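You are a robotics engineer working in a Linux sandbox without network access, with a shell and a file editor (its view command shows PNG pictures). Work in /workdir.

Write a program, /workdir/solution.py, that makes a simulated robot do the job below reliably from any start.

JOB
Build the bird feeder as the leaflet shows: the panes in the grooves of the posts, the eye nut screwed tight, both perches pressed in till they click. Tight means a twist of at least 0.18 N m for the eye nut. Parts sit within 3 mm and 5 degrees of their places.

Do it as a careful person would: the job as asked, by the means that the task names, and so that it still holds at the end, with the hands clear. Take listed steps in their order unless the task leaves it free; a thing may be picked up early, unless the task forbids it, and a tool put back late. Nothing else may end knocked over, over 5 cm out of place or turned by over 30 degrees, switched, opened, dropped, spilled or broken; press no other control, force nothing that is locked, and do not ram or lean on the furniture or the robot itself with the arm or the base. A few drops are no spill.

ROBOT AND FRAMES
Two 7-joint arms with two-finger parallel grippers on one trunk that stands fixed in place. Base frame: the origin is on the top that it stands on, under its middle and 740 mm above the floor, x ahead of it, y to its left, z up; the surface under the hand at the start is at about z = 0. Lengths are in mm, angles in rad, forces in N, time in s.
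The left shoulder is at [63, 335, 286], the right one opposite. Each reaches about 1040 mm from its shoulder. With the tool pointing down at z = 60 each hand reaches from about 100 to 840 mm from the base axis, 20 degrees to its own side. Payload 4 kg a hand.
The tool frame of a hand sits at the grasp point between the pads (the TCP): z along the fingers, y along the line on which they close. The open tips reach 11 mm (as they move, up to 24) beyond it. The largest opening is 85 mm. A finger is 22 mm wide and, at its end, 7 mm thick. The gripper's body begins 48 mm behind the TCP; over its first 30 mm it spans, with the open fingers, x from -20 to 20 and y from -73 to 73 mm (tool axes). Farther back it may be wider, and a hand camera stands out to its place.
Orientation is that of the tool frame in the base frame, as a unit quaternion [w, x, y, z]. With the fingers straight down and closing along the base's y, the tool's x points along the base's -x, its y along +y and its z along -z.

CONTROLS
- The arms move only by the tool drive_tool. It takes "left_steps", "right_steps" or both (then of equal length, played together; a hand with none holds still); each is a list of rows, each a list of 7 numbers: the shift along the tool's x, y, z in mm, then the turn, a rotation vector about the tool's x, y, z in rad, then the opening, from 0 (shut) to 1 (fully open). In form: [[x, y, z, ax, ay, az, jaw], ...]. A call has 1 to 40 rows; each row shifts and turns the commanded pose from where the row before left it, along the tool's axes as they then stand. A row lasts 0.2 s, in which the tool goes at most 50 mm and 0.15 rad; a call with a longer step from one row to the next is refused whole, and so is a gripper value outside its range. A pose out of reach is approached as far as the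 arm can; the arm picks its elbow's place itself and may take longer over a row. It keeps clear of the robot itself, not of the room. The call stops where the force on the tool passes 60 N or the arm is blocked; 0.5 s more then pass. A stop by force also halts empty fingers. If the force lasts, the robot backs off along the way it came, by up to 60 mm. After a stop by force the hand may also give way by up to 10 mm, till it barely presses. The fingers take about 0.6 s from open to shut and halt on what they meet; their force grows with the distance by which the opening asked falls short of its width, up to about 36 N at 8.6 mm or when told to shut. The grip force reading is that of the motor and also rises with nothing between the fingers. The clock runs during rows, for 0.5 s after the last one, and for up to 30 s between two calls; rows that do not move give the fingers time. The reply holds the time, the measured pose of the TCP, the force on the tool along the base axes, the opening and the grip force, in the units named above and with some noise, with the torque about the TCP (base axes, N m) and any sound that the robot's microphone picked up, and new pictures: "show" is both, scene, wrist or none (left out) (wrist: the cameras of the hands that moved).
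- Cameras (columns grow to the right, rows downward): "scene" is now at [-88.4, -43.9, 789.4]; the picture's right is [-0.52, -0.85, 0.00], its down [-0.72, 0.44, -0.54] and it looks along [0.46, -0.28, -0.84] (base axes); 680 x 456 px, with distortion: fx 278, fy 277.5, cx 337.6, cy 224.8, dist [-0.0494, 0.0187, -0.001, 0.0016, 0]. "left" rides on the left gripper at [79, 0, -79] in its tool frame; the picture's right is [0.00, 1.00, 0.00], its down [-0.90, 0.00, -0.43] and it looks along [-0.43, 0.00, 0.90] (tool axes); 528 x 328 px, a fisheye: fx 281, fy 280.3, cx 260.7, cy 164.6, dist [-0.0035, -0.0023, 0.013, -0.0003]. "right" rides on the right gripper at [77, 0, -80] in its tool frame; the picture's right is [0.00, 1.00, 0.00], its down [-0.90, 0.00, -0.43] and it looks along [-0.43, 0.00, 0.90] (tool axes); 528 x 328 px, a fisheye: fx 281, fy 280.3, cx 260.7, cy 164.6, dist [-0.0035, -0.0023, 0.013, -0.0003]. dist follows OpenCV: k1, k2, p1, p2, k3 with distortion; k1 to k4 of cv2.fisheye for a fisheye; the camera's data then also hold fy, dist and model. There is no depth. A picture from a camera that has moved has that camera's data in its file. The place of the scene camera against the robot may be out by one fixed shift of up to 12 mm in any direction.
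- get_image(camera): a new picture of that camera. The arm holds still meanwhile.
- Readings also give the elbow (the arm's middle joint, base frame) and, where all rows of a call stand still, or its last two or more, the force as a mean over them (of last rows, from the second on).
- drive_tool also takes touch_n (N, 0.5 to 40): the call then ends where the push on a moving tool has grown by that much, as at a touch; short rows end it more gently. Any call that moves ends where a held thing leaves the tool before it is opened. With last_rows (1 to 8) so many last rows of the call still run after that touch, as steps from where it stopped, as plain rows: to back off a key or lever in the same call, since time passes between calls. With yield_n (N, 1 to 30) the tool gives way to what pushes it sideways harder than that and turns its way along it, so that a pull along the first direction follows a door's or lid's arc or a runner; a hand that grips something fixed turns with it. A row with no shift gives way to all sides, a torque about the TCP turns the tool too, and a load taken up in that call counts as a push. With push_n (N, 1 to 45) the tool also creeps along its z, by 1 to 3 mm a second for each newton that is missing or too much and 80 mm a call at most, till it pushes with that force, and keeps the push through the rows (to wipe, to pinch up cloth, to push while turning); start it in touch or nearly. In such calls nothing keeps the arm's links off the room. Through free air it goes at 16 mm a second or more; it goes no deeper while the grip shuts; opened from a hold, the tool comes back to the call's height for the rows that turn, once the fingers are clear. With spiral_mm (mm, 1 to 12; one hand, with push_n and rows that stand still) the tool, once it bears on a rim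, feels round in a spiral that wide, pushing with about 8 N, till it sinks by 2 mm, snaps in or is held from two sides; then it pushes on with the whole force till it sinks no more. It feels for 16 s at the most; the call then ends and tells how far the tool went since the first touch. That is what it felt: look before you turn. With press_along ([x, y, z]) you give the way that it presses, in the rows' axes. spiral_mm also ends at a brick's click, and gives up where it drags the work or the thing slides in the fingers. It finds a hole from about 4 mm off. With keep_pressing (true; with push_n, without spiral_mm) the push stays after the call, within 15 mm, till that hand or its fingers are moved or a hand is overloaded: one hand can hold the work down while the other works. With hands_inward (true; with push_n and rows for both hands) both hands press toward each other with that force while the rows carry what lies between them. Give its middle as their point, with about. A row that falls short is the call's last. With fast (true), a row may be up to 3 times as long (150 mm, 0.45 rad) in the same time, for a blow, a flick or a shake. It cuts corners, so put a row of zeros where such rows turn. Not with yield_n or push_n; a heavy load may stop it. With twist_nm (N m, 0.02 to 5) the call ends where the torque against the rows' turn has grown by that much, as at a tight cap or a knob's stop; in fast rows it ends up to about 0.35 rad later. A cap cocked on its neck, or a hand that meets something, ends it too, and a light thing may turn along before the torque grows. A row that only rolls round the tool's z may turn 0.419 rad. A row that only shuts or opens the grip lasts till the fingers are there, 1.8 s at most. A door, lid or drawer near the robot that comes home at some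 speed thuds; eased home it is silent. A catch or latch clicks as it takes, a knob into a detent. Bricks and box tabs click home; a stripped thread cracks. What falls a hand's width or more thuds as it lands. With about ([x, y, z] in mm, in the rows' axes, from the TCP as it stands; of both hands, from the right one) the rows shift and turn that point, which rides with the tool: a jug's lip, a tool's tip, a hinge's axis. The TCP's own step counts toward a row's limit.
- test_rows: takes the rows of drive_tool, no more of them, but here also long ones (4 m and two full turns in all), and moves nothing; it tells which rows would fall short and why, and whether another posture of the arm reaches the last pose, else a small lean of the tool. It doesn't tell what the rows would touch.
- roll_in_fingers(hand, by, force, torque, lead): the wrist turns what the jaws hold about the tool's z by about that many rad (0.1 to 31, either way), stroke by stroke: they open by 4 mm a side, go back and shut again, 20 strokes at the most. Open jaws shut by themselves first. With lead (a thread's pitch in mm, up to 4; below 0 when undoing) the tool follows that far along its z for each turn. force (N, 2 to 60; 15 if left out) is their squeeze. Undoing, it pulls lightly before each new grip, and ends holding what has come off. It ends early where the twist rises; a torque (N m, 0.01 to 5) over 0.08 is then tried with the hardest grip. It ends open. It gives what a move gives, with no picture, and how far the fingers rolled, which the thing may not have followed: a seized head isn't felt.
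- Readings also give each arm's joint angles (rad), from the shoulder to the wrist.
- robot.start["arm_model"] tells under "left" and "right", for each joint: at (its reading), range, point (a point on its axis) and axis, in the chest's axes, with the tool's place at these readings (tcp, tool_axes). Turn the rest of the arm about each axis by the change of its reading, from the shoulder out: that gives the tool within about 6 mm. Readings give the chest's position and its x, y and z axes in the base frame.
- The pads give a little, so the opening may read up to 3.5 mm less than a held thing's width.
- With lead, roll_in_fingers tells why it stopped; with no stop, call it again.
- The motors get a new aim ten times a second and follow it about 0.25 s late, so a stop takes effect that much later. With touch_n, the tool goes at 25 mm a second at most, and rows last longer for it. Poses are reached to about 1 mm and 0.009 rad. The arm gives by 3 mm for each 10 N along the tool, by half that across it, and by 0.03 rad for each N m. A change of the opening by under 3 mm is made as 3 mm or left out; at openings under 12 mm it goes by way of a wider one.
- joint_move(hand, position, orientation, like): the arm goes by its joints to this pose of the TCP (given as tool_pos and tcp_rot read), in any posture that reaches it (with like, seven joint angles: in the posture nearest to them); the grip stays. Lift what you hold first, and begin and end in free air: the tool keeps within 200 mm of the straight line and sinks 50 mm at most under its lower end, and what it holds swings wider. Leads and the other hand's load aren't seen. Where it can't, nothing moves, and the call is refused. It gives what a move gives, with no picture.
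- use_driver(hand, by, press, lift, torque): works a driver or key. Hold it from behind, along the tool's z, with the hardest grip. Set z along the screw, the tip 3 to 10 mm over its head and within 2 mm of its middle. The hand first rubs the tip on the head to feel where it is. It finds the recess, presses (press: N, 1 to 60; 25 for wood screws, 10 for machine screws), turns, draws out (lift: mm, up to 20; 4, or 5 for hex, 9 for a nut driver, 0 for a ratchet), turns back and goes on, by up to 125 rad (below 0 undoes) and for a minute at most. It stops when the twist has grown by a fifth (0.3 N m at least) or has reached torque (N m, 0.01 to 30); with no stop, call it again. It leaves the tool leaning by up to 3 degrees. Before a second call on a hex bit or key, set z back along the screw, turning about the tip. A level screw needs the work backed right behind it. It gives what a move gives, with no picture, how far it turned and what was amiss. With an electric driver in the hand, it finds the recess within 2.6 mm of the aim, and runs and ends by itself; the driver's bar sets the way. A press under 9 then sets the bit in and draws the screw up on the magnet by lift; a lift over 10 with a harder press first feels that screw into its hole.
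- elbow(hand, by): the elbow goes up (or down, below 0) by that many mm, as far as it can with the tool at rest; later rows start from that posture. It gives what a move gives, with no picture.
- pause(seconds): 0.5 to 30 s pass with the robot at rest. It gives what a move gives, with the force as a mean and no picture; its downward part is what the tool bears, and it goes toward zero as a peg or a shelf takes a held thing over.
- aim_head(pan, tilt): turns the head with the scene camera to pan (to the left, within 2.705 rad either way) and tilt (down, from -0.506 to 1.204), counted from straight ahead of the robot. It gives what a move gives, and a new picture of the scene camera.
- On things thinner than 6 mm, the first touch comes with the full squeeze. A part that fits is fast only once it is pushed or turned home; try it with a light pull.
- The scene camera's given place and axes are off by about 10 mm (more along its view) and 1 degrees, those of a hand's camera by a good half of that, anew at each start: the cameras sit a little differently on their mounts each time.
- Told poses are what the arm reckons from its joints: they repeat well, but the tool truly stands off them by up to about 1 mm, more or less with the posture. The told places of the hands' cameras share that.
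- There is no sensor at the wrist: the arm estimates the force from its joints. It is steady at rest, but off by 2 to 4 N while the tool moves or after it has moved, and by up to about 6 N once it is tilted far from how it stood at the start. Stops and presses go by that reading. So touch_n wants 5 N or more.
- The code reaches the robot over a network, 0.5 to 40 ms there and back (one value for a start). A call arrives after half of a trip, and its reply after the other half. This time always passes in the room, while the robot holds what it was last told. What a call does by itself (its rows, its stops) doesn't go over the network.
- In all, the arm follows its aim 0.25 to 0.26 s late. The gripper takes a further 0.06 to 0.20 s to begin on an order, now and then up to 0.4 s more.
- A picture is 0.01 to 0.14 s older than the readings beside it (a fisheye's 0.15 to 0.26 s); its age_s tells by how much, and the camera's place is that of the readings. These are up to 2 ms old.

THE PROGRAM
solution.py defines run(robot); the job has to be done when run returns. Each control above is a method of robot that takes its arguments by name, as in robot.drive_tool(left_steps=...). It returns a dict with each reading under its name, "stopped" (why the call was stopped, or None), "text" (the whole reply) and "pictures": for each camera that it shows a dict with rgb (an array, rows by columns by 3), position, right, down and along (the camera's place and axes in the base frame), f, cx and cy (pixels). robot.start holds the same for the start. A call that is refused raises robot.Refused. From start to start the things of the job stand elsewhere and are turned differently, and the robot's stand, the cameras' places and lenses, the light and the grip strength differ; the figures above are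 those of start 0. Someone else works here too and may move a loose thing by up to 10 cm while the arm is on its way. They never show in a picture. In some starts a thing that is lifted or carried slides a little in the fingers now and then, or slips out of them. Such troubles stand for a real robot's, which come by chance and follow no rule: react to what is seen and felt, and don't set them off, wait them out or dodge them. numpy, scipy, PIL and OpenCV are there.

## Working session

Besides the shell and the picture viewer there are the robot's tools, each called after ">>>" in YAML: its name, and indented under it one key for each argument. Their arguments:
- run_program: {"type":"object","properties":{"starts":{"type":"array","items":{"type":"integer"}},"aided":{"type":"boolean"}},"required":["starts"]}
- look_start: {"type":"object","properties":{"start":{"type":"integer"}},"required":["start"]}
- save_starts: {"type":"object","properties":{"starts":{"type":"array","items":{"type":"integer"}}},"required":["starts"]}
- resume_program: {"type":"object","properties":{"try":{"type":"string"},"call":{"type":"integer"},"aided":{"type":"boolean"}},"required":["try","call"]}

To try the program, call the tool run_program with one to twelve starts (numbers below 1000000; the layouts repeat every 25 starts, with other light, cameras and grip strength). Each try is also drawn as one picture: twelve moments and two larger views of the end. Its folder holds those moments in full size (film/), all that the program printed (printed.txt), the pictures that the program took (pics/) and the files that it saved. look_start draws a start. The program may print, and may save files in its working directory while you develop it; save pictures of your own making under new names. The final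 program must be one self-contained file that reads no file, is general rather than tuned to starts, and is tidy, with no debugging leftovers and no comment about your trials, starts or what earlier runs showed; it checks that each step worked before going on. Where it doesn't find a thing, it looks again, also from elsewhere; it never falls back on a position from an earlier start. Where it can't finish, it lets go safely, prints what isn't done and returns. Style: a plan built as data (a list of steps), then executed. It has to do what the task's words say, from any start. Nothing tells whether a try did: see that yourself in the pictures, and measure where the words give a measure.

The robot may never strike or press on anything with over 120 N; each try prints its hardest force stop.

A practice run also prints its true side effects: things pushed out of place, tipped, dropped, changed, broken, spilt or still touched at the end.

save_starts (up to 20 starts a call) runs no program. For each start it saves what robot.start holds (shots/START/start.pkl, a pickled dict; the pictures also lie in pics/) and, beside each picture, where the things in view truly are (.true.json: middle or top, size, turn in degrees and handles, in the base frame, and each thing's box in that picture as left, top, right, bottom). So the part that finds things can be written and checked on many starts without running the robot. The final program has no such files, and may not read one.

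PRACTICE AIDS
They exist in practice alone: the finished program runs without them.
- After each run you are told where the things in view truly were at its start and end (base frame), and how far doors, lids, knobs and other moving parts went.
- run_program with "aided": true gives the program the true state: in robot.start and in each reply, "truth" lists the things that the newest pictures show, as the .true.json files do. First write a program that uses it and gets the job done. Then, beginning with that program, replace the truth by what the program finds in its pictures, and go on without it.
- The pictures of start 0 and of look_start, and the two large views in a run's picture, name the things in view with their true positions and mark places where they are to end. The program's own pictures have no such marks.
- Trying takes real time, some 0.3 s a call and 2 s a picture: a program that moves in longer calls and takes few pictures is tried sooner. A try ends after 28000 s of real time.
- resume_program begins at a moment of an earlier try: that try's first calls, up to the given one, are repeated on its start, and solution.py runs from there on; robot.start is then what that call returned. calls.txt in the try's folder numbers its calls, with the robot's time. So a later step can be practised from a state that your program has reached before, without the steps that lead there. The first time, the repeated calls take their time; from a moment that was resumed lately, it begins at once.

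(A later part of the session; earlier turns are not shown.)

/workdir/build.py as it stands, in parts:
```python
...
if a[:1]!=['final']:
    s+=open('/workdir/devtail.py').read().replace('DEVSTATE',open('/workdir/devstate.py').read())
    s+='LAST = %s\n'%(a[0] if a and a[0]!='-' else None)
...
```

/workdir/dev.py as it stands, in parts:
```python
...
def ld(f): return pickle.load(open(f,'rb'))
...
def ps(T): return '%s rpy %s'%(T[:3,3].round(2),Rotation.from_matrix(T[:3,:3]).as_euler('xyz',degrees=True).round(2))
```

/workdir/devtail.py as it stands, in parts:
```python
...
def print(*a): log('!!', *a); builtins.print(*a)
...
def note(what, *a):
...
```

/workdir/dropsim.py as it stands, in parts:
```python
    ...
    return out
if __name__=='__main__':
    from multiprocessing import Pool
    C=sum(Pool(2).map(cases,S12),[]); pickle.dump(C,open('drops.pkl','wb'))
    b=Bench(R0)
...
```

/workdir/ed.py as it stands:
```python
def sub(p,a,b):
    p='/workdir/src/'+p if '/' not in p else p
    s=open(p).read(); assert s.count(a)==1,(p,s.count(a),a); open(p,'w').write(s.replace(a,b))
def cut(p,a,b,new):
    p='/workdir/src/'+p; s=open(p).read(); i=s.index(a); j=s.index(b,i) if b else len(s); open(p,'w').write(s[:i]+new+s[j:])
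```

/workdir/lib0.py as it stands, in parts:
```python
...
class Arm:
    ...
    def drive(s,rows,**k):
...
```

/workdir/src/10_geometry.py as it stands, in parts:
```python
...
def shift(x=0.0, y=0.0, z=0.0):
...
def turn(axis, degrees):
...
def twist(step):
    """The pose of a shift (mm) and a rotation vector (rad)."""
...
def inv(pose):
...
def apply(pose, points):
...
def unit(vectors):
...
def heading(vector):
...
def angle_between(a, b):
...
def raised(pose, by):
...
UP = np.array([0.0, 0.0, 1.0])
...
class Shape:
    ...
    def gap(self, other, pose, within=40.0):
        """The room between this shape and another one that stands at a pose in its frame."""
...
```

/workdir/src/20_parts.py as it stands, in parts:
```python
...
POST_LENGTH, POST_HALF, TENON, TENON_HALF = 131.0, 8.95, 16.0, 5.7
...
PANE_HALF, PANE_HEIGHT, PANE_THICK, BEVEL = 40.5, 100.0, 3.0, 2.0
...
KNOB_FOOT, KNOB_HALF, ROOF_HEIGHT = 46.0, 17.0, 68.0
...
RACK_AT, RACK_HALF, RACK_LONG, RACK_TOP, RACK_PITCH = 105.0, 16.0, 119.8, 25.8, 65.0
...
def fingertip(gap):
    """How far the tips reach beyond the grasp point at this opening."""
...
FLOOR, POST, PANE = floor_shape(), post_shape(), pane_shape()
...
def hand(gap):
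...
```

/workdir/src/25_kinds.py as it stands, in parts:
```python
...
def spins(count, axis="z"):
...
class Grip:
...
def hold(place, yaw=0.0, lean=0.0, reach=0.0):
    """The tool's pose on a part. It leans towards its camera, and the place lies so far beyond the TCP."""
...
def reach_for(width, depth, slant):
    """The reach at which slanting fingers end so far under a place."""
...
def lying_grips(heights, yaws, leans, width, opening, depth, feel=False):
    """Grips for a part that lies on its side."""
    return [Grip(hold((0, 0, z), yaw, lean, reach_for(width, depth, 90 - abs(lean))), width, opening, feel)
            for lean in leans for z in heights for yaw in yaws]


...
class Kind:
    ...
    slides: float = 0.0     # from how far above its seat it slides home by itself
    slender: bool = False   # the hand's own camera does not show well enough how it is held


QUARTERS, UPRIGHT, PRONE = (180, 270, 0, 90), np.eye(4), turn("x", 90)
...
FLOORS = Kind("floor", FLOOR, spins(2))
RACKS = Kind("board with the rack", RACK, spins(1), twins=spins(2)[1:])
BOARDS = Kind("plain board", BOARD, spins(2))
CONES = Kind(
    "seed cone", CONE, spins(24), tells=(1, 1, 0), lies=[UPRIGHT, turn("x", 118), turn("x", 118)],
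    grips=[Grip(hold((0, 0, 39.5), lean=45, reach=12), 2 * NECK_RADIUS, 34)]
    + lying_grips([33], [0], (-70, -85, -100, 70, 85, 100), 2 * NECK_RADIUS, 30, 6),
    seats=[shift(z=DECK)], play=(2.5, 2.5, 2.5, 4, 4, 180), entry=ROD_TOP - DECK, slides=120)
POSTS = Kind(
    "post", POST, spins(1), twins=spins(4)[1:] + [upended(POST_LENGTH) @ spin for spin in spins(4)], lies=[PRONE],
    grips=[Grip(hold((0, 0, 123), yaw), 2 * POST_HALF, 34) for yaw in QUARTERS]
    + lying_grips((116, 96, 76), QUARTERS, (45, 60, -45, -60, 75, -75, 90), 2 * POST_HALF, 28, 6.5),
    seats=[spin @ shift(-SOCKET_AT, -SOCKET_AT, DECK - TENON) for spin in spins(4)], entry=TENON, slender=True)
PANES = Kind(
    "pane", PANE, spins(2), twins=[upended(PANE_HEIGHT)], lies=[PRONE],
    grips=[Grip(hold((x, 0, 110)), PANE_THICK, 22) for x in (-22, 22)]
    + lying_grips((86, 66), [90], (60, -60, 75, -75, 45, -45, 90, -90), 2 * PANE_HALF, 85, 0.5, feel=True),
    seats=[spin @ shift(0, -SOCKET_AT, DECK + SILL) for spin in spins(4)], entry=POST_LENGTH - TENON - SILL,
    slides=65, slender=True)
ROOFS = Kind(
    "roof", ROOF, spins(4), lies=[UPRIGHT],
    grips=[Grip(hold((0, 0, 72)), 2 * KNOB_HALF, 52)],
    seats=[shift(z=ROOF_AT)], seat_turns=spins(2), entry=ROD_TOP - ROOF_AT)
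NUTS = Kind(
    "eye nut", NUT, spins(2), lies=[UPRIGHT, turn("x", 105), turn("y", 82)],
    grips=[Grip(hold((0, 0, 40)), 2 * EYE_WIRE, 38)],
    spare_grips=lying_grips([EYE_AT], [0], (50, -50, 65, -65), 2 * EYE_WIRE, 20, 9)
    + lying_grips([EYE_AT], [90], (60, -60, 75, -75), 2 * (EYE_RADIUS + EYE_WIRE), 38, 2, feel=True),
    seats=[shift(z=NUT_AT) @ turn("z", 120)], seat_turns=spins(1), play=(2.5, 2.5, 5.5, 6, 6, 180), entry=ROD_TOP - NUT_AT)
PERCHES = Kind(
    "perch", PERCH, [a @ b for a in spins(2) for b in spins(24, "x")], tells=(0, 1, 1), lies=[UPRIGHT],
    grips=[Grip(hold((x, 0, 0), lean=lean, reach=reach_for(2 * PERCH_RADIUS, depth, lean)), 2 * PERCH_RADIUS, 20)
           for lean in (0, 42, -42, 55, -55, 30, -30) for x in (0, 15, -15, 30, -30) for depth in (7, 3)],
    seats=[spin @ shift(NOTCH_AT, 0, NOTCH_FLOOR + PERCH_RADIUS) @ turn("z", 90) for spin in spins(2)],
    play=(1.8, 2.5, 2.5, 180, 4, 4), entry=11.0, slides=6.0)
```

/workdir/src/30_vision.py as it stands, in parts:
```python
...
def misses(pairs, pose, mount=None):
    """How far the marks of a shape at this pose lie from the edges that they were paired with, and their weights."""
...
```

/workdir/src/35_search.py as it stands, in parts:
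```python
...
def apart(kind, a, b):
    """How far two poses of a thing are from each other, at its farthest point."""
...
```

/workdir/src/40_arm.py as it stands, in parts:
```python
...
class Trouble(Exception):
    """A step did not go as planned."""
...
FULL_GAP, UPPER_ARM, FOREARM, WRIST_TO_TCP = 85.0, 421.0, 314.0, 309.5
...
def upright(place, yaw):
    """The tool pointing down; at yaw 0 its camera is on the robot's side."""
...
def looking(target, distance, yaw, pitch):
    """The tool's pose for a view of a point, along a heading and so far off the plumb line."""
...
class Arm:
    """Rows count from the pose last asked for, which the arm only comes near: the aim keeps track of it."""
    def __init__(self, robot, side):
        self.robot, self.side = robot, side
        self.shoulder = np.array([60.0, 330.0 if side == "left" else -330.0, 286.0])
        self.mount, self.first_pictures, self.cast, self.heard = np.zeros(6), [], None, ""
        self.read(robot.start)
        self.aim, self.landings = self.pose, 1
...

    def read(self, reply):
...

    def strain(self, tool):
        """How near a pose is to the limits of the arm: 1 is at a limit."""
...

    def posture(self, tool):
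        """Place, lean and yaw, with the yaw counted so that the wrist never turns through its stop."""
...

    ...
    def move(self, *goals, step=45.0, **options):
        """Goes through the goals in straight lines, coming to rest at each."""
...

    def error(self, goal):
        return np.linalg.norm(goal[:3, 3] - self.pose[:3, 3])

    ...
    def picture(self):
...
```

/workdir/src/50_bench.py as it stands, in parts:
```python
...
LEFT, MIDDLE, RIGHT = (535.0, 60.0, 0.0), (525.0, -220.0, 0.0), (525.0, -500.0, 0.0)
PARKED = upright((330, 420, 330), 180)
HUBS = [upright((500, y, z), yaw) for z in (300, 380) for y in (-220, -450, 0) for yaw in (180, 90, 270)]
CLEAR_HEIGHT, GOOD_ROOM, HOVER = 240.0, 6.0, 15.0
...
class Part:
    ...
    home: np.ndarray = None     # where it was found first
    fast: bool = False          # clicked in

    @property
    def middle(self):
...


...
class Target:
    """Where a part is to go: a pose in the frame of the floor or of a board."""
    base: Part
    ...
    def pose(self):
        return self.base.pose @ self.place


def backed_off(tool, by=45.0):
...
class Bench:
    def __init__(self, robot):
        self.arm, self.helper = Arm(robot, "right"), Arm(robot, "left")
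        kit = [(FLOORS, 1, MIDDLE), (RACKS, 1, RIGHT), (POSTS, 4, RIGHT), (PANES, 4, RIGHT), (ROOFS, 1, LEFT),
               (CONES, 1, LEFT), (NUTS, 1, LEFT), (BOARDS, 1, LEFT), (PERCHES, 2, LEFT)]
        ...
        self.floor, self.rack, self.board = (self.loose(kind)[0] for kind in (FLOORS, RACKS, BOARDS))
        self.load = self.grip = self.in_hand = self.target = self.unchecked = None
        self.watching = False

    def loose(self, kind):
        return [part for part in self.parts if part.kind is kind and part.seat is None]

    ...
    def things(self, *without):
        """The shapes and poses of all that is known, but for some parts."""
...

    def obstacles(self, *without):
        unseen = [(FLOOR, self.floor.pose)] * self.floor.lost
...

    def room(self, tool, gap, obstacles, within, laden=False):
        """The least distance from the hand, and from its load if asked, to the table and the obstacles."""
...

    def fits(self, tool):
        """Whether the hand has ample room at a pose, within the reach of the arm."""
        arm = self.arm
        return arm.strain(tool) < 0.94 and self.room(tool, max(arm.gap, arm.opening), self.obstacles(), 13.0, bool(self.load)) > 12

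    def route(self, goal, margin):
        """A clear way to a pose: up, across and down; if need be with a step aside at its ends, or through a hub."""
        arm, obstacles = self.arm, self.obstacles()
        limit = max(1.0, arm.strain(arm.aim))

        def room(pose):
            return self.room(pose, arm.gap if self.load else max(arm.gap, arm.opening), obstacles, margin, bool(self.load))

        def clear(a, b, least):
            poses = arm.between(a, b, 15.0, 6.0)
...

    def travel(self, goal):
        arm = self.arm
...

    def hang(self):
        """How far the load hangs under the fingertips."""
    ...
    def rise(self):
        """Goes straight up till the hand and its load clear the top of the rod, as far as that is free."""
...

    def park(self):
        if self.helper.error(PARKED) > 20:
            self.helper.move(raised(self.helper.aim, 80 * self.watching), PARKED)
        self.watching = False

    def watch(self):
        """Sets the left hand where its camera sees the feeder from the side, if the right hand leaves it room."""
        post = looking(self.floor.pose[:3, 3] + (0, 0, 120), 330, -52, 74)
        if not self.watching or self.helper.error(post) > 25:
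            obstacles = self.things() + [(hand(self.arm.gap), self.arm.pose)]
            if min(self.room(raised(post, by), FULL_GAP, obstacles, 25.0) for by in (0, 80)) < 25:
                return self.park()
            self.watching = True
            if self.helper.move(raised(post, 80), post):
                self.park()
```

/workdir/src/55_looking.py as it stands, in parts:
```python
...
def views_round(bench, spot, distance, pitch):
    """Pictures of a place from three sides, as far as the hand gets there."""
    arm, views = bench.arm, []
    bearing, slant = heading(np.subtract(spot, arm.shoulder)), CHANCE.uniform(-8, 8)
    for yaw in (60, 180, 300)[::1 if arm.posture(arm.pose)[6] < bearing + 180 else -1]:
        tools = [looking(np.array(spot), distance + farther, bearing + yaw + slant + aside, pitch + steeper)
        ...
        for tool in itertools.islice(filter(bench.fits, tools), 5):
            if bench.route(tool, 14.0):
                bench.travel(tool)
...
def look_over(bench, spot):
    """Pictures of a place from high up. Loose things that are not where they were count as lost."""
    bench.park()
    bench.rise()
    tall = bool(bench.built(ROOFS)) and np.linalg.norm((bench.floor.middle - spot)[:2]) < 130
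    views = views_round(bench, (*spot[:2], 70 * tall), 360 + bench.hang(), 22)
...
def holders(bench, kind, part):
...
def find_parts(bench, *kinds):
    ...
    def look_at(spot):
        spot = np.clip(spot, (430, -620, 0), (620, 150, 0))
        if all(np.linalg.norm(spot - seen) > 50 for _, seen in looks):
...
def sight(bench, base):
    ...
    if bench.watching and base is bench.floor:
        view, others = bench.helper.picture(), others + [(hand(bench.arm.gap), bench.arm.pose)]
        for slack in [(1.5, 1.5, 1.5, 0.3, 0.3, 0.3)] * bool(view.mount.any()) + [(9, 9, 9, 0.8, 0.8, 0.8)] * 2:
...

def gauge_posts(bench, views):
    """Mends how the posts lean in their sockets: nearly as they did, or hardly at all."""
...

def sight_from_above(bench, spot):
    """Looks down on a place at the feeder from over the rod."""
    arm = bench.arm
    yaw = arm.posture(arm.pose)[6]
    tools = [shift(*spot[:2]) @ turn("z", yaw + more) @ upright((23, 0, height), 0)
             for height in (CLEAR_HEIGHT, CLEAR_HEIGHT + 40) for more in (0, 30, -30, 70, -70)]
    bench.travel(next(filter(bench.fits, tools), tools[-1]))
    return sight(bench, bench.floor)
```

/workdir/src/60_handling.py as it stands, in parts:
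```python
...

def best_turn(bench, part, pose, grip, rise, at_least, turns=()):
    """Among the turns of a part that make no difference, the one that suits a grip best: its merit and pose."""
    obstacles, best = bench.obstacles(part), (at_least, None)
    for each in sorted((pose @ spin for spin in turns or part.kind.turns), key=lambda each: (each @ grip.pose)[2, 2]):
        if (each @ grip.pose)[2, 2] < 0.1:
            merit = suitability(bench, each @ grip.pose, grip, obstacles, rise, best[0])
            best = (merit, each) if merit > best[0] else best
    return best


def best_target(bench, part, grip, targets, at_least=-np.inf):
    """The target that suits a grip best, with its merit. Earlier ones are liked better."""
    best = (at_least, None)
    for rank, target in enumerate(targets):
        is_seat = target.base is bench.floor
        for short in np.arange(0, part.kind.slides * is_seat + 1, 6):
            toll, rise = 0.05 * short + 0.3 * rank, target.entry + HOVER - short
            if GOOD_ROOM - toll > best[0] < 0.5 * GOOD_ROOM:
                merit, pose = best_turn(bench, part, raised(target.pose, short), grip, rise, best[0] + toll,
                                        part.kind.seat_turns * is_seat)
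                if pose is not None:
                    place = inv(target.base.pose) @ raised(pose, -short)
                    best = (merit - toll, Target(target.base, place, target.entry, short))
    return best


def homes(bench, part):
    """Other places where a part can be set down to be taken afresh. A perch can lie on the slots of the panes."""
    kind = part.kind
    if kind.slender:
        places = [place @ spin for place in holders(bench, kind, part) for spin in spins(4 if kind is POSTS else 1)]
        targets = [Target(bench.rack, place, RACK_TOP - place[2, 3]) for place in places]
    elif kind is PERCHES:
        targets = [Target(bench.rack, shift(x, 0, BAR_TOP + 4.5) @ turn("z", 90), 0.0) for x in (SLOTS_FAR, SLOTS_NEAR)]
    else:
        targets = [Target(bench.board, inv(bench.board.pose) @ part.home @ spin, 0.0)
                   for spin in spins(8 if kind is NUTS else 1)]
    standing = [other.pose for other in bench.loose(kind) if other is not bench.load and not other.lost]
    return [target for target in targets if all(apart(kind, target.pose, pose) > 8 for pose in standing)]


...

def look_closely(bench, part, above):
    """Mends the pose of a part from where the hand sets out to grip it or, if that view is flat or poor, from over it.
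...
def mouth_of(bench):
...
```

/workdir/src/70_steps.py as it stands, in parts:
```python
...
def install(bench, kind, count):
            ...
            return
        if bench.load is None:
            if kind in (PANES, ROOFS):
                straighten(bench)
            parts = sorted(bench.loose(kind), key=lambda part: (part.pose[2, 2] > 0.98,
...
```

```bash
cd /workdir; cp -r src old/src_ctx5; python3 - <<'E'
from ed import *
sub('40_arm.py','''        self.shoulder = np.array([60.0, 330.0 if side == "left" else -330.0, 286.0])
''','''        self.shoulder = np.array([60.0, 330.0 if side == "left" else -330.0, 286.0])
        self.parked = upright((330, 420 if side == "left" else -560, 340), 180)
''')
cut('40_arm.py','    def strain(self, tool):','    def posture','''    def links(self, tool):
        """The upper arm and the forearm for a pose, with the elbow as high as it goes."""
        span = tool[:3, 3] - WRIST_TO_TCP * tool[:3, 2] - self.shoulder
        length, way = np.linalg.norm(span), unit(span)
        ahead = (length ** 2 + UPPER_ARM ** 2 - FOREARM ** 2) / (2 * length)
        upper = way * ahead + unit(UP - way * way[2]) * np.sqrt(max(UPPER_ARM ** 2 - ahead ** 2, 0))
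        return upper, span - upper

    def strain(self, tool):
        """How near a pose is to the limits of the arm: 1 is at a limit. The right upper arm has to clear the leaflet."""
        along, (upper, forearm) = tool[:3, 2], self.links(tool)
        length, slope = np.linalg.norm(upper + forearm), heading(upper[::2])
        bend, roll = angle_between(forearm, along), angle_between(np.cross(along, forearm), tool[:3, 1])
        return max((length - 500) / 228, (450 - length) / 170, (bend - 75) / 38, (45 - bend) / 33, roll / 168,
                   (48 - slope) / 25 * (self.side == "right"))

''')
cut('50_bench.py','PARKED = ','HUBS','LAY_BYS = {"left": (550.0, 315.0, 0.0), "right": (530.0, -740.0, 0.0)}\n')
sub('50_bench.py','''        self.arm, self.helper = Arm(robot, "right"), Arm(robot, "left")
''','''        self.left, self.right = Arm(robot, "left"), Arm(robot, "right")
        self.arm = self.right           # the one that works
''')
sub('50_bench.py','''        self.watching = False

    def loose''','''
    def loose''')
cut('50_bench.py','    def obstacles(self','    def room(','''    def other(self, arm):
        return self.left if arm is self.right else self.right

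    def laden(self, arm):
        return arm is self.arm and self.load is not None

    def fixtures(self, *without):
        """As things, with the floor where it was last while it is lost."""
        return self.things(*without) + [(FLOOR, self.floor.pose)] * self.floor.lost

    def obstacles(self, arm):
        other = self.other(arm)
        return self.fixtures(self.load if arm is self.arm else None) + [(hand(other.gap), other.pose)]

''')
cut('50_bench.py','    def fits(self','        def clear(a','''    def fits(self, tool):
        """Whether the working hand has ample room at a pose, within the reach of its arm."""
        arm, fixtures = self.arm, self.fixtures(self.load)
        return arm.strain(tool) < 0.94 and self.room(tool, max(arm.gap, arm.opening), fixtures, 13.0, self.laden(arm)) > 12

    def route(self, arm, goal, margin):
        """A clear way to a pose: up, across and down; if need be with a step aside at its ends, or through a hub."""
        obstacles, laden, limit = self.obstacles(arm), self.laden(arm), max(1.0, arm.strain(arm.aim))

        def room(pose):
            return self.room(pose, arm.gap if laden else max(arm.gap, arm.opening), obstacles, margin, laden)

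''')
cut('50_bench.py','    def travel(self','    def hang','''    def drive(self, arm, route):
        if route is None:
            raise Trouble(f"no clear way for the {arm.side} hand")
        if min(heading(arm.links(pose)[0][::2]) for pose in route) < 36 and arm is self.right:
            arm.lift_elbow()
        stopped = arm.move(*route, step=30.0 if self.laden(arm) else 45.0)
        if not stopped and 1.5 < arm.error(route[-1]) < 15:
            stopped = arm.move(route[-1])
        if stopped or arm.error(route[-1]) > 5:
            raise Trouble(f"the {arm.side} hand did not get where it was sent ({stopped})")

    def travel(self, goal):
        """Takes the working hand to a pose. The other one gets out of the way, unless it watches and is not in it."""
        route = self.watching and self.route(self.arm, goal, 14.0)
        if not route:
            self.park()
        self.drive(self.arm, route or self.route(self.arm, goal, 14.0) or self.route(self.arm, goal, 6.0))

''')
sub('50_bench.py','''        arm, obstacles = self.arm, self.obstacles()
        least =''','''        arm, obstacles = self.arm, self.obstacles(self.arm)
        least =''')
cut('50_bench.py','    def park(self)',None,'''    def park(self):
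        idle = self.other(self.arm)
        if idle.error(idle.parked) > 20:
            self.drive(idle, self.route(idle, idle.parked, 14.0) or self.route(idle, idle.parked, 6.0))

    @property
    def lookout(self):
        """Where the left hand's camera sees the feeder from the side."""
        return looking(self.floor.pose[:3, 3] + (0, 0, 120), 330, -52, 74)

    @property
    def watching(self):
        return self.arm is self.right and self.left.error(self.lookout) < 25

    def watch(self):
        """Sends the left hand to its lookout, if there is room for it."""
        if self.arm is self.right and not self.watching:
            if self.room(self.lookout, self.left.gap, self.obstacles(self.left), 25.0) == 25:
                route = self.route(self.left, self.lookout, 20.0)
                if route:
                    self.drive(self.left, route)
''')
sub('40_arm.py','''    def error(self, goal):''','''    def lift_elbow(self):
        sag = self.shoulder[2] + self.links(self.pose)[0][2] - self.reply[f"{self.side}_elbow"][2]
        if sag > 8:
            self.read(self.robot.elbow(hand=self.side, by=float(sag)))
            note("elbow", sag, self.shoulder[2] + self.links(self.pose)[0][2] - self.reply[f"{self.side}_elbow"][2], self.pose, self.aim)
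            self.aim, self.landings = self.pose, 0

    def error(self, goal):''')
# looking
sub('55_looking.py','''            if bench.route(tool, 14.0):''','''            if bench.route(arm, tool, 14.0):''')
sub('55_looking.py','''    arm, views = bench.arm, []
    bearing,''','''    arm, views = bench.arm, []
    bench.park()
    bearing,''')
sub('55_looking.py','''    bench.park()
    bench.rise()
    tall =''','''    if bench.load is None:
        bench.arm = bench.right if spot[1] < 200 else bench.left
    tall =''')
sub('55_looking.py','''        spot = np.clip(spot, (430, -620, 0), (620, 150, 0))''','''        spot = np.clip(spot, (430, -700, 0), (620, 300, 0))''')
sub('55_looking.py','''        view, others = bench.helper.picture(), others''','''        view, others = bench.left.picture(), others''')
sub('55_looking.py','''def gauge_posts(bench, views):''','''def calibrate_left(bench):
    bench.arm = bench.right
    sight_from_above(bench, bench.floor.middle)
    bench.watch()
    if len(sight(bench, bench.floor)) < 2:
        print("The left hand's camera does not make out the floor.")


def gauge_posts(bench, views):''')
cut('55_looking.py','def sight_from_above',None,'''def sight_from_above(bench, spot):
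    """Looks down on a place at the feeder: from over the rod or, if that is out of reach, with the arm stretched out."""
    arm = bench.arm
    yaw, outward = arm.posture(arm.pose)[6], heading(spot - arm.shoulder) + 180
    tools = [shift(*spot[:2]) @ turn("z", yaw + more) @ upright((23, 0, height), 0)
             for height in (CLEAR_HEIGHT, CLEAR_HEIGHT + 40) for more in (0, 30, -30, 70, -70)]
    tools += [looking(spot, far, outward + more, pitch) for pitch in (0, -15, -30) for far in (230, 290) for more in (0, -35, 35)]
    bench.travel(next(filter(bench.fits, tools), tools[0]))
    return sight(bench, bench.floor)
''')
E
grep -n "helper\|obstacles(\|PARKED\|watching" src/*.py | grep -v "^src/50" | cut -c1-170
```

```text
src/10_geometry.py:3:Lengths are in mm. A pose is a 4 x 4 matrix; angles given to helpers are in degrees.
src/55_looking.py:189:    if it is watching: it learns its own place from the feeder."""
src/55_looking.py:200:    if bench.watching and base is bench.floor:
src/60_handling.py:20:    obstacles, best = bench.obstacles(part), (at_least, None)
src/70_steps.py:18:            if min(bench.room(tool, 0, bench.obstacles(post), 2.0) for tool in (start, end)) > 1:
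src/70_steps.py:98:    obstacles, best = bench.obstacles(perch), (-np.inf, None)
```

```bash
cd /workdir; python3 - <<'E'
from ed import *
cut('60_handling.py','def best_turn','def look_closely','''def best_turn(bench, part, pose, grip, rise, at_least, turns=()):
    """Among the turns of a part that make no difference, the one that suits a grip best: its merit and pose."""
    obstacles, best = bench.fixtures(part), (at_least, None)
    for each in sorted((pose @ spin for spin in turns or part.kind.turns), key=lambda each: (each @ grip.pose)[2, 2]):
        if (each @ grip.pose)[2, 2] < 0.1:
            merit = suitability(bench, each @ grip.pose, grip, obstacles, rise, best[0])
            best = (merit, each) if merit > best[0] else best
    return best


def best_target(bench, part, grip, targets, at_least=-np.inf):
    """The target that suits a grip best, with its merit. Earlier ones are liked better."""
    best = (at_least, None)
    for rank, target in enumerate(targets):
        is_seat = target.base is bench.floor
        for short in np.arange(0, part.kind.slides * is_seat + 1, 6):
            toll, rise = 0.05 * short + 0.3 * rank, target.entry + HOVER - short
            if GOOD_ROOM - toll > best[0] < 0.5 * GOOD_ROOM:
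                merit, pose = best_turn(bench, part, raised(target.pose, short), grip, rise, best[0] + toll,
                                        part.kind.seat_turns * is_seat)
                if pose is not None:
                    place = target.place @ inv(raised(target.pose, short)) @ pose
                    best = (merit - toll, Target(target.base, place, target.entry, short))
    return best


def unblocked(bench, part, targets):
    """The targets that no other loose part is in the way of."""
    others = [other for other in bench.parts if other.kind.grips and other.seat is None and other is not part and not other.lost]
    return [target for target in targets
            if all(part.kind.shape.gap(other.kind.shape, inv(raised(target.pose, share * target.entry)) @ other.pose, 1.0) > 0.5
                   for other in others for share in (0, 0.5, 1))]


def seats(bench, part):
    return unblocked(bench, part, free_seats(bench, part.kind))


def homes(bench, part):
    """Places like the one that a part came from, where it can be stood to be taken afresh."""
    kind = part.kind
    if kind.slender:
        places = [place @ spin for place in holders(bench, kind, part) for spin in spins(4 if kind is POSTS else 1)]
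        targets = [Target(bench.rack, place, RACK_TOP - place[2, 3]) for place in places]
    else:
        targets = [Target(bench.board, inv(bench.board.pose) @ part.home @ spin, 0.0)
                   for spin in spins({NUTS: 8, ROOFS: 4}.get(kind, 1))]
    at_home = part is not bench.load and any(apart(kind, target.pose, part.pose) < 8 for target in targets)
    return [] if at_home else unblocked(bench, part, targets)


def lay_bys(bench, part):
    """Poses on the free end of the table with the part's head towards the arm: flat, or nearly so."""
    kind, spot, targets = part.kind, np.array(LAY_BYS[bench.arm.side]), []
    up = part.pose[2, :3]
    flat = max(((lie @ spin)[2, :3] for lie in kind.lies for spin in spins(4)), key=lambda way: way @ up)
    for share, aside in itertools.product((1.0, 0.6, 0.3), (0, 45, -45, 90, -90)):
        way = unit(up + share * (flat - up))
        pose = twist(np.r_[0, 0, 0, unit(np.cross(way, UP)) * np.radians(angle_between(way, UP))])
        pose = turn("z", heading(bench.arm.shoulder - spot) + aside - heading(pose[:3, 0 if kind is PERCHES else 2])) @ pose
        points = apply(pose, kind.shape.skin)
        targets.append(Target(None, shift(*spot - (*points[:, :2].mean(0), points[:, 2].min())) @ pose, 0.0))
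    return unblocked(bench, part, [target for target in targets if part is bench.load or apart(kind, target.pose, part.pose) > 12])


def choose_grip(bench, part, targets):
    """A grip that takes a part and sets it in one of the targets: the grip, the turn of the part that it is meant
    for, and the target."""
    kind, best = part.kind, (-np.inf, None)
    to_seat = any(target.base is bench.floor for target in targets)
    for grip in [*kind.grips, *kind.spare_grips * (not to_seat)] * bool(targets):
        toll = 2.0 * part.misses.count(grip)
        here, pose = best_turn(bench, part, part.pose, grip, 30.0, best[0] + toll + 0.1)
        if pose is not None and toll < 4:
            there, target = best_target(bench, part, grip, targets, best[0] + toll + 0.1)
            best = (min(here, there) - toll, (grip, pose, target)) if target else best
        if best[0] > 0.5 * GOOD_ROOM:
            break
    note("grip", bench.arm.side, best[0], *(best[1] and ([*kind.grips, *kind.spare_grips].index(best[1][0]), best[1][1] @ best[1][0].pose, best[1][2].pose @ best[1][0].pose, best[1][2].short) or ()))
    return best[1]


''')
sub('50_bench.py','''    fast: bool = False          # clicked in
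''','''    fast: bool = False          # clicked in
    misses: tuple = ()          # grips that did not get hold of it
''')
sub('50_bench.py','''    """Where a part is to go: a pose in the frame of the floor or of a board."""''','''    """Where a part is to go: a pose in the frame of the floor or of a board or, with no base, on the table."""''')
sub('50_bench.py','''        return self.base.pose @ self.place
''','''        return self.base.pose @ self.place if self.base else self.place
''')
sub('25_kinds.py','''    + lying_grips((116, 96, 76), QUARTERS, (45, 60, -45, -60, 75, -75, 90), 2 * POST_HALF, 28, 6.5),
''','''    + lying_grips((116, 96, 76), QUARTERS, (45, 60, 75, 90), 2 * POST_HALF, 28, 6.5),
    spare_grips=lying_grips((56, 36), QUARTERS, (90, 60, 120), 2 * POST_HALF, 28, 6.5)
    + lying_grips((96, 76, 28), QUARTERS, (120, 140, 165), 2 * POST_HALF, 28, 6.5),
''')
sub('25_kinds.py','''    """Grips for a part that lies on its side."""
    return [Grip(hold((0, 0, z), yaw, lean, reach_for(width, depth, 90 - abs(lean))), width, opening, feel)
            for lean in leans for z in heights for yaw in yaws]
''','''    """Grips for a part that lies on its side, with the camera either way."""
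    return [Grip(hold((0, 0, z), yaw, side * lean, reach_for(width, depth, 90 - lean)), width, opening, feel)
            for lean in leans for side in SIDES for z in heights for yaw in yaws]


def rim_grips(*ways):
    """Grips on the faces of a pane, each given as the lean and the x and z at which the fingertips end."""
    return [Grip(hold((side * x, 0, z), 0, side * lean, fingertip(PANE_THICK)), PANE_THICK, 16)
            for lean, x, z in ways for side in SIDES]
''')
sub('25_kinds.py','(-70, -85, -100, 70, 85, 100)','(70, 85, 100)')
sub('25_kinds.py','''    + lying_grips((86, 66), [90], (60, -60, 75, -75, 45, -45, 90, -90), 2 * PANE_HALF, 85, 0.5, feel=True),
''','''    + rim_grips((0, 0, 86), (30, -20, 84), (30, 10, 86), (55, -22, 84))
    + lying_grips((80, 62), [90], (60, 75, 90), 2 * PANE_HALF, 85, 0.5, feel=True),
    spare_grips=lying_grips((50, 70, 30, 85, 15), [90], (90, 70, 110), 2 * PANE_HALF, 85, 0.5, feel=True)
    + rim_grips(*itertools.product((90, 55, 125), [-26], (50, 82, 18)), *itertools.product((180, 145), (0, -22, 22), [15])),
''')
sub('25_kinds.py','(50, -50, 65, -65)','(50, 65)')
sub('25_kinds.py','(60, -60, 75, -75), 2 * (EYE','(60, 75), 2 * (EYE')
sub('25_kinds.py','''    grips=[Grip(hold((0, 0, 72)), 2 * KNOB_HALF, 52)],
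''','''    grips=[Grip(hold((0, 0, 72)), 2 * KNOB_HALF, 52)],
    spare_grips=[Grip(hold((0, 0, 57), lean=lean, reach=reach_for(2 * KNOB_HALF, 9, lean)), 2 * KNOB_HALF, 52) for lean in (25, -25)],
''')
sub('25_kinds.py','''    slender: bool = False   # the hand's own camera does not show well enough how it is held
''','''    slender: bool = False   # the hand's own camera does not show well enough how it is held
    hands: tuple = ("right", "left")
''')
sub('25_kinds.py','entry=TENON, slender=True)','entry=TENON,\n    slender=True, hands=("right",))')
sub('25_kinds.py','slides=65, slender=True)','slides=65, slender=True, hands=("right",))')
sub('25_kinds.py','entry=11.0, slides=6.0)','entry=11.0, slides=6.0, hands=("left", "right"))')
E
cat > devstate.py <<'E'
ALL = [FLOORS, CONES, POSTS, PANES, ROOFS, NUTS, PERCHES, RACKS, BOARDS]
def state(b):
    b.things(); ix = lambda p: None if p is None else b.parts.index(p); cp = lambda x: None if x is None else x.copy(); t = b.target
    return dict(parts=[(ALL.index(p.kind), p.pose.copy(), cp(p.seat)) for p in b.parts if not p.lost], all=[(p.pose.copy(), p.lost, cp(p.seat), cp(p.home)) for p in b.parts],
                load=ix(b.load), in_hand=b.in_hand, unchecked=ix(b.unchecked), side=b.arm.side, grip=b.grip and (b.grip.pose, b.grip.width, b.grip.opening, b.grip.feel), target=t and (ix(t.base), t.place, t.entry, t.short),
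                arms=[(a.mount.copy(), a.cast, a.opening, a.aim, a.landings, a.pose, a.gap) for a in (b.right, b.left)], fast=[p.fast for p in b.parts], heard=b.arm.heard, calls=DEV['calls'], n=DEV['n'], step=DEV['step'])
def restore(b, s):
    for p, q in zip(b.parts, s['all']): p.pose, p.lost, p.seat, p.home = q
    at = lambda i: None if i is None else b.parts[i]
    for p, f in zip(b.parts, s.get('fast', ())): p.fast = f
    b.arm = getattr(b, s.get('side', 'right')); b.arm.heard = s.get('heard', '')
    b.load, b.in_hand, b.unchecked = at(s['load']), s['in_hand'], at(s['unchecked'])
    b.grip = s['grip'] and Grip(*s['grip']); b.target = s['target'] and Target(at(s['target'][0]), *s['target'][1:])
    for a, q in zip((b.right, b.left), s['arms']):
        a.mount[:], a.cast, a.opening, a.aim, a.landings, a.pose, a.gap = q
        if a.cast is not None: a.first_pictures = [None] * 3
E
cat > mock.py <<'E'
from tr import *
DEV=dict(calls=0,n=0,step=0)
exec(open('/workdir/devstate.py').read())
import dev
def note(what,*a):
    if VERB[0]: print('  ',what,*[ps(x) if getattr(x,'shape',0)==(4,4) else x if not isinstance(x,(Part,list)) else '' for x in a])
VERB=[True]; dev.note=note
class R0:
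    start=ld('/workdir/shots/0/start.pkl')
def bench_of(d):
    b=Bench(R0); restore(b,d['state']); return b
def truth_bench(s):
    V,T=load(s); b=Bench(R0); K=dict(floor=FLOORS,cone=CONES,post=POSTS,pane=PANES,roof=ROOFS,nut=NUTS,perch=PERCHES,rack=RACKS,tray=BOARDS)
    for k,P in T:
        p=[p for p in b.parts if p.kind is K[k] and p.lost][0]; p.pose=p.home=P; p.lost=False
    b.left.pose=b.left.aim=b.left.parked; b.arm.pose=b.arm.aim=V[13].tool
    return b
def go(b,T):
    o=b.other(b.arm); o.pose=o.aim=o.parked
    r=b.route(b.arm,T,14.0); m=''
    if r is None: r=b.route(b.arm,T,6.0); m='m6' if r else 'NOROUTE'
    b.arm.pose=b.arm.aim=T; return m
def simulate(b,kind):
    parts=sorted(b.loose(kind),key=lambda p:(p.pose is not p.home,np.linalg.norm(p.middle-b.floor.middle)))
    for goals in (seats,homes,lay_bys):
        for part in parts:
            for side in kind.hands:
                b.arm=getattr(b,side); c=choose_grip(b,part,goals(b,part))
                if c: break
            if c: break
        if c: break
    else: return None,'NOGRIP'
    g,P,tg=c; was=part.pose is part.home; part.pose=P; b.arm.opening=b.arm.gap=g.opening; o=[go(b,backed_off(P@g.pose))]
    b.load,b.grip,b.in_hand,b.target=part,g,inv(g.pose),tg; b.arm.gap=g.width; b.arm.pose=b.arm.aim=raised(P@g.pose,30)
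    o.append(go(b,raised(mouth_of(b),HOVER)@g.pose)); b.load=None; part.pose=tg.pose
    if tg.base is b.floor: part.seat=tg.place
    if tg.base is None:
        t=lay_bys(b,part); up=part.pose[2,:3]; flat=max(((lie@spin)[2,:3] for lie in kind.lies for spin in spins(4)),key=lambda w:w@up)
        R=part.pose@twist(np.r_[0,0,0,unit(np.cross(flat,up))*np.radians(angle_between(flat,up))]); part.pose=raised(R,-apply(R,kind.shape.skin)[:,2].min())
    b.arm.gap=g.opening; b.arm.pose=b.arm.aim=backed_off(raised(tg.pose,tg.short)@g.pose,35)
    return was,'%s:%s%d%s'%(goals.__name__[:4],side[0],([*kind.grips,*kind.spare_grips]).index(g),''.join(o))
if __name__=='__main__':
    VERB[0]=len(sys.argv)==2
    for s in ([int(a) for a in sys.argv[1:]] or S12):
        b=truth_bench(s); t=time.time()
        print(s,*[simulate(b,kind)[1].replace('seat:','') for kind in [CONES]+[POSTS]*4+[PANES]*4+[ROOFS,NUTS,PERCHES,PERCHES]],'%.0fs'%(time.time()-t),flush=True)
E
cat > m4.py <<'E'
# ladder on simulated drops: m4.py kind [every] | m4.py kind case...
from mock import *
VERB[0]=False
C=ld('drops.pkl'); kind=dict(cone=CONES,post=POSTS,pane=PANES,roof=ROOFS,nut=NUTS,perch=PERCHES)[sys.argv[1]]
def setup(i):
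    c=C[i]; b=Bench(R0)
    for p,(pose,seat,home) in zip(b.parts,c['all']): p.pose,p.seat,p.home,p.lost=pose,seat,pose if seat is None else home,False
    part=b.parts[c['part']]; part.home=c['all'][c['part']][2]; part.pose=c['pose']
    b.left.pose=b.left.aim=b.left.parked; b.right.pose=b.right.aim=upright((500,-300,330),180); return b,part
def run1(i):
    b,part=setup(i); t=time.time(); out=[]; m=part.middle; ax=part.pose[:3,0 if kind is PERCHES else 2]
    d='%d m%s tilt %.0f hd %.0f ny %.0f'%(i,m.round().astype(int).tolist(),angle_between(ax,UP),heading(ax),angle_between(part.pose[:3,1],UP))
    if m[2]<-20: return 'OFF',d,0
    for _ in range(9):
        if not b.loose(kind): break
        was,r=simulate(b,kind)
        if not was: out.append(r)
        if r=='NOGRIP': break
    return ' '.join(out)+('' if not b.loose(kind) or r=='NOGRIP' else ' LOOP'),d,time.time()-t
if __name__=='__main__':
    b=Bench(R0); I=[i for i,c in enumerate(C) if b.parts[c['part']].kind is kind]
    I=I[::int(sys.argv[2])] if len(sys.argv)==3 else [int(a) for a in sys.argv[2:]] or I
    from multiprocessing import Pool
    import collections,re
    R=Pool(2).map(run1,I,1); pickle.dump(list(zip(I,R)),open('m4_%s.pkl'%sys.argv[1],'wb'))
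    print(sys.argv[1],len(I),dict(collections.Counter(re.sub(r':([lr])\d+',r'\1',r[0]) for r in R)),'tmax %.0f'%max(r[2] for r in R))
    for r in [r for r in R if 'NO' in r[0] or 'LOOP' in r[0]][:14]: print('  ',r[0],r[1])
E
export OMP_NUM_THREADS=1; python3 mock.py; for k in cone nut roof; do python3 m4.py $k; done
```

```text
3 r0 r0 r1 r0 r0 r0 r0 r0 r0 r0 r0 l35 l35 13s
4 r0 r0 r1 r0 r0 r0 r0 r0 r0 r0 r0 l18 l46 12s
5 r0 r0 r1 r0 r0 r0 r0 r0 r0 r0 r0 l0 l35 8s
6 r0 r0 r1 r0 r0 r0 r0 r0 r0 r0 r0 l35 l35 13s
7 r0 r0 r1 r0 r0 r0 r0 r0 r0 r0 r0 l0 l35 8s
8 r0 r0 r1 r0 r0 r0 r0 r0 r0 r0 r0 l35 l35 13s
10 r0 r0 r1 r0 r0 r0 r0 r0 r0 r0 r0 l0 l19 7s
13 r0 r0 r1 r0 r0 r0 r0 r0 r0 r0 r0 l0 l39 9s
17 r0 r0 r1 r0 r0 r0 r0 r0 r0 r0 r0 l0 l35 8s
20 r0 r0 r1 r0 r0 r0 r0 r0 r0 r0 r0 l35 l35 12s
22 r0 r0 r1 r0 r0 r0 r0 r0 r0 r0 r0 l1 l35 9s
24 r0 r0 r1 r0 r0 r0 r0 r0 r0 r0 r0 l0 l38 9s
cone 36 {'lay_r seatr': 1, 'seatr': 19, 'NOGRIP': 14, 'lay_l seatr': 1, 'lay_r lay_r lay_r lay_r lay_r lay_r lay_r lay_r lay_r LOOP': 1} tmax 6
   NOGRIP 39 m[537, -195, 35] tilt 119 hd -133 ny 80
   NOGRIP 78 m[663, -168, 17] tilt 119 hd 7 ny 80
   NOGRIP 79 m[643, -98, 19] tilt 130 hd -125 ny 50
   NOGRIP 118 m[477, -118, 17] tilt 119 hd -5 ny 61
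   NOGRIP 119 m[501, -236, 35] tilt 119 hd 11 ny 100
   NOGRIP 197 m[527, -50, 25] tilt 119 hd -107 ny 80
   NOGRIP 234 m[531, -233, 35] tilt 119 hd 48 ny 61
   lay_:r6 lay_:r6 lay_:r6 lay_:r6 lay_:r6 lay_:r6 lay_:r6 lay_:r6 lay_:r6 LOOP 273 m[612, 0, 25] tilt 119 hd -143 ny 80
   NOGRIP 274 m[556, -222, 35] tilt 119 hd 151 ny 137
   NOGRIP 313 m[553, -229, 35] tilt 119 hd -176 ny 137
   NOGRIP 351 m[550, -222, 38] tilt 136 hd 171 ny 133
   NOGRIP 353 m[514, -279, 35] tilt 119 hd 43 ny 31
   NOGRIP 390 m[481, -231, 39] tilt 140 hd 31 ny 86
   NOGRIP 391 m[578, -67, 17] tilt 119 hd 96 ny 80
nut 36 {'NOGRIP': 22, 'seatr': 5, 'homer seatr': 7, 'homel seatr': 2} tmax 2
   NOGRIP 30 m[510, -103, 14] tilt 77 hd -60 ny 162
   NOGRIP 31 m[586, -52, 15] tilt 105 hd -167 ny 16
   NOGRIP 32 m[474, -73, 9] tilt 94 hd 155 ny 34
   NOGRIP 69 m[450, -62, 7] tilt 103 hd 111 ny 163
   NOGRIP 108 m[589, -328, 7] tilt 105 hd 18 ny 164
   NOGRIP 109 m[536, -64, 15] tilt 103 hd 44 ny 163
   NOGRIP 110 m[530, -110, 8] tilt 100 hd -62 ny 155
   NOGRIP 147 m[530, -93, 11] tilt 85 hd 32 ny 90
   NOGRIP 187 m[716, -187, 7] tilt 105 hd -133 ny 164
   NOGRIP 226 m[530, -71, 17] tilt 94 hd 25 ny 146
   NOGRIP 264 m[453, -61, 13] tilt 113 hd -104 ny 23
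   NOGRIP 265 m[566, -341, 7] tilt 103 hd -167 ny 163
   NOGRIP 305 m[585, -137, 7] tilt 103 hd -149 ny 17
   NOGRIP 342 m[515, -86, 7] tilt 103 hd 43 ny 163
roof 36 {'NOGRIP': 9, 'homer seatr': 4, 'seatr': 22, 'homel seatr': 1} tmax 1
   NOGRIP 27 m[466, 0, 44] tilt 140 hd -2 ny 90
   NOGRIP 67 m[441, 36, 44] tilt 140 hd -76 ny 130
   NOGRIP 106 m[479, -15, 44] tilt 140 hd 0 ny 90
   NOGRIP 107 m[508, 12, 44] tilt 140 hd -83 ny 130
   NOGRIP 222 m[450, -60, 44] tilt 140 hd -7 ny 90
   NOGRIP 300 m[582, -17, 41] tilt 180 hd 68 ny 90
   NOGRIP 340 m[491, -74, 40] tilt 155 hd 48 ny 69
   NOGRIP 378 m[490, -86, 36] tilt 140 hd 99 ny 50
   NOGRIP 457 m[663, 18, 45] tilt 134 hd -153 ny 135
```

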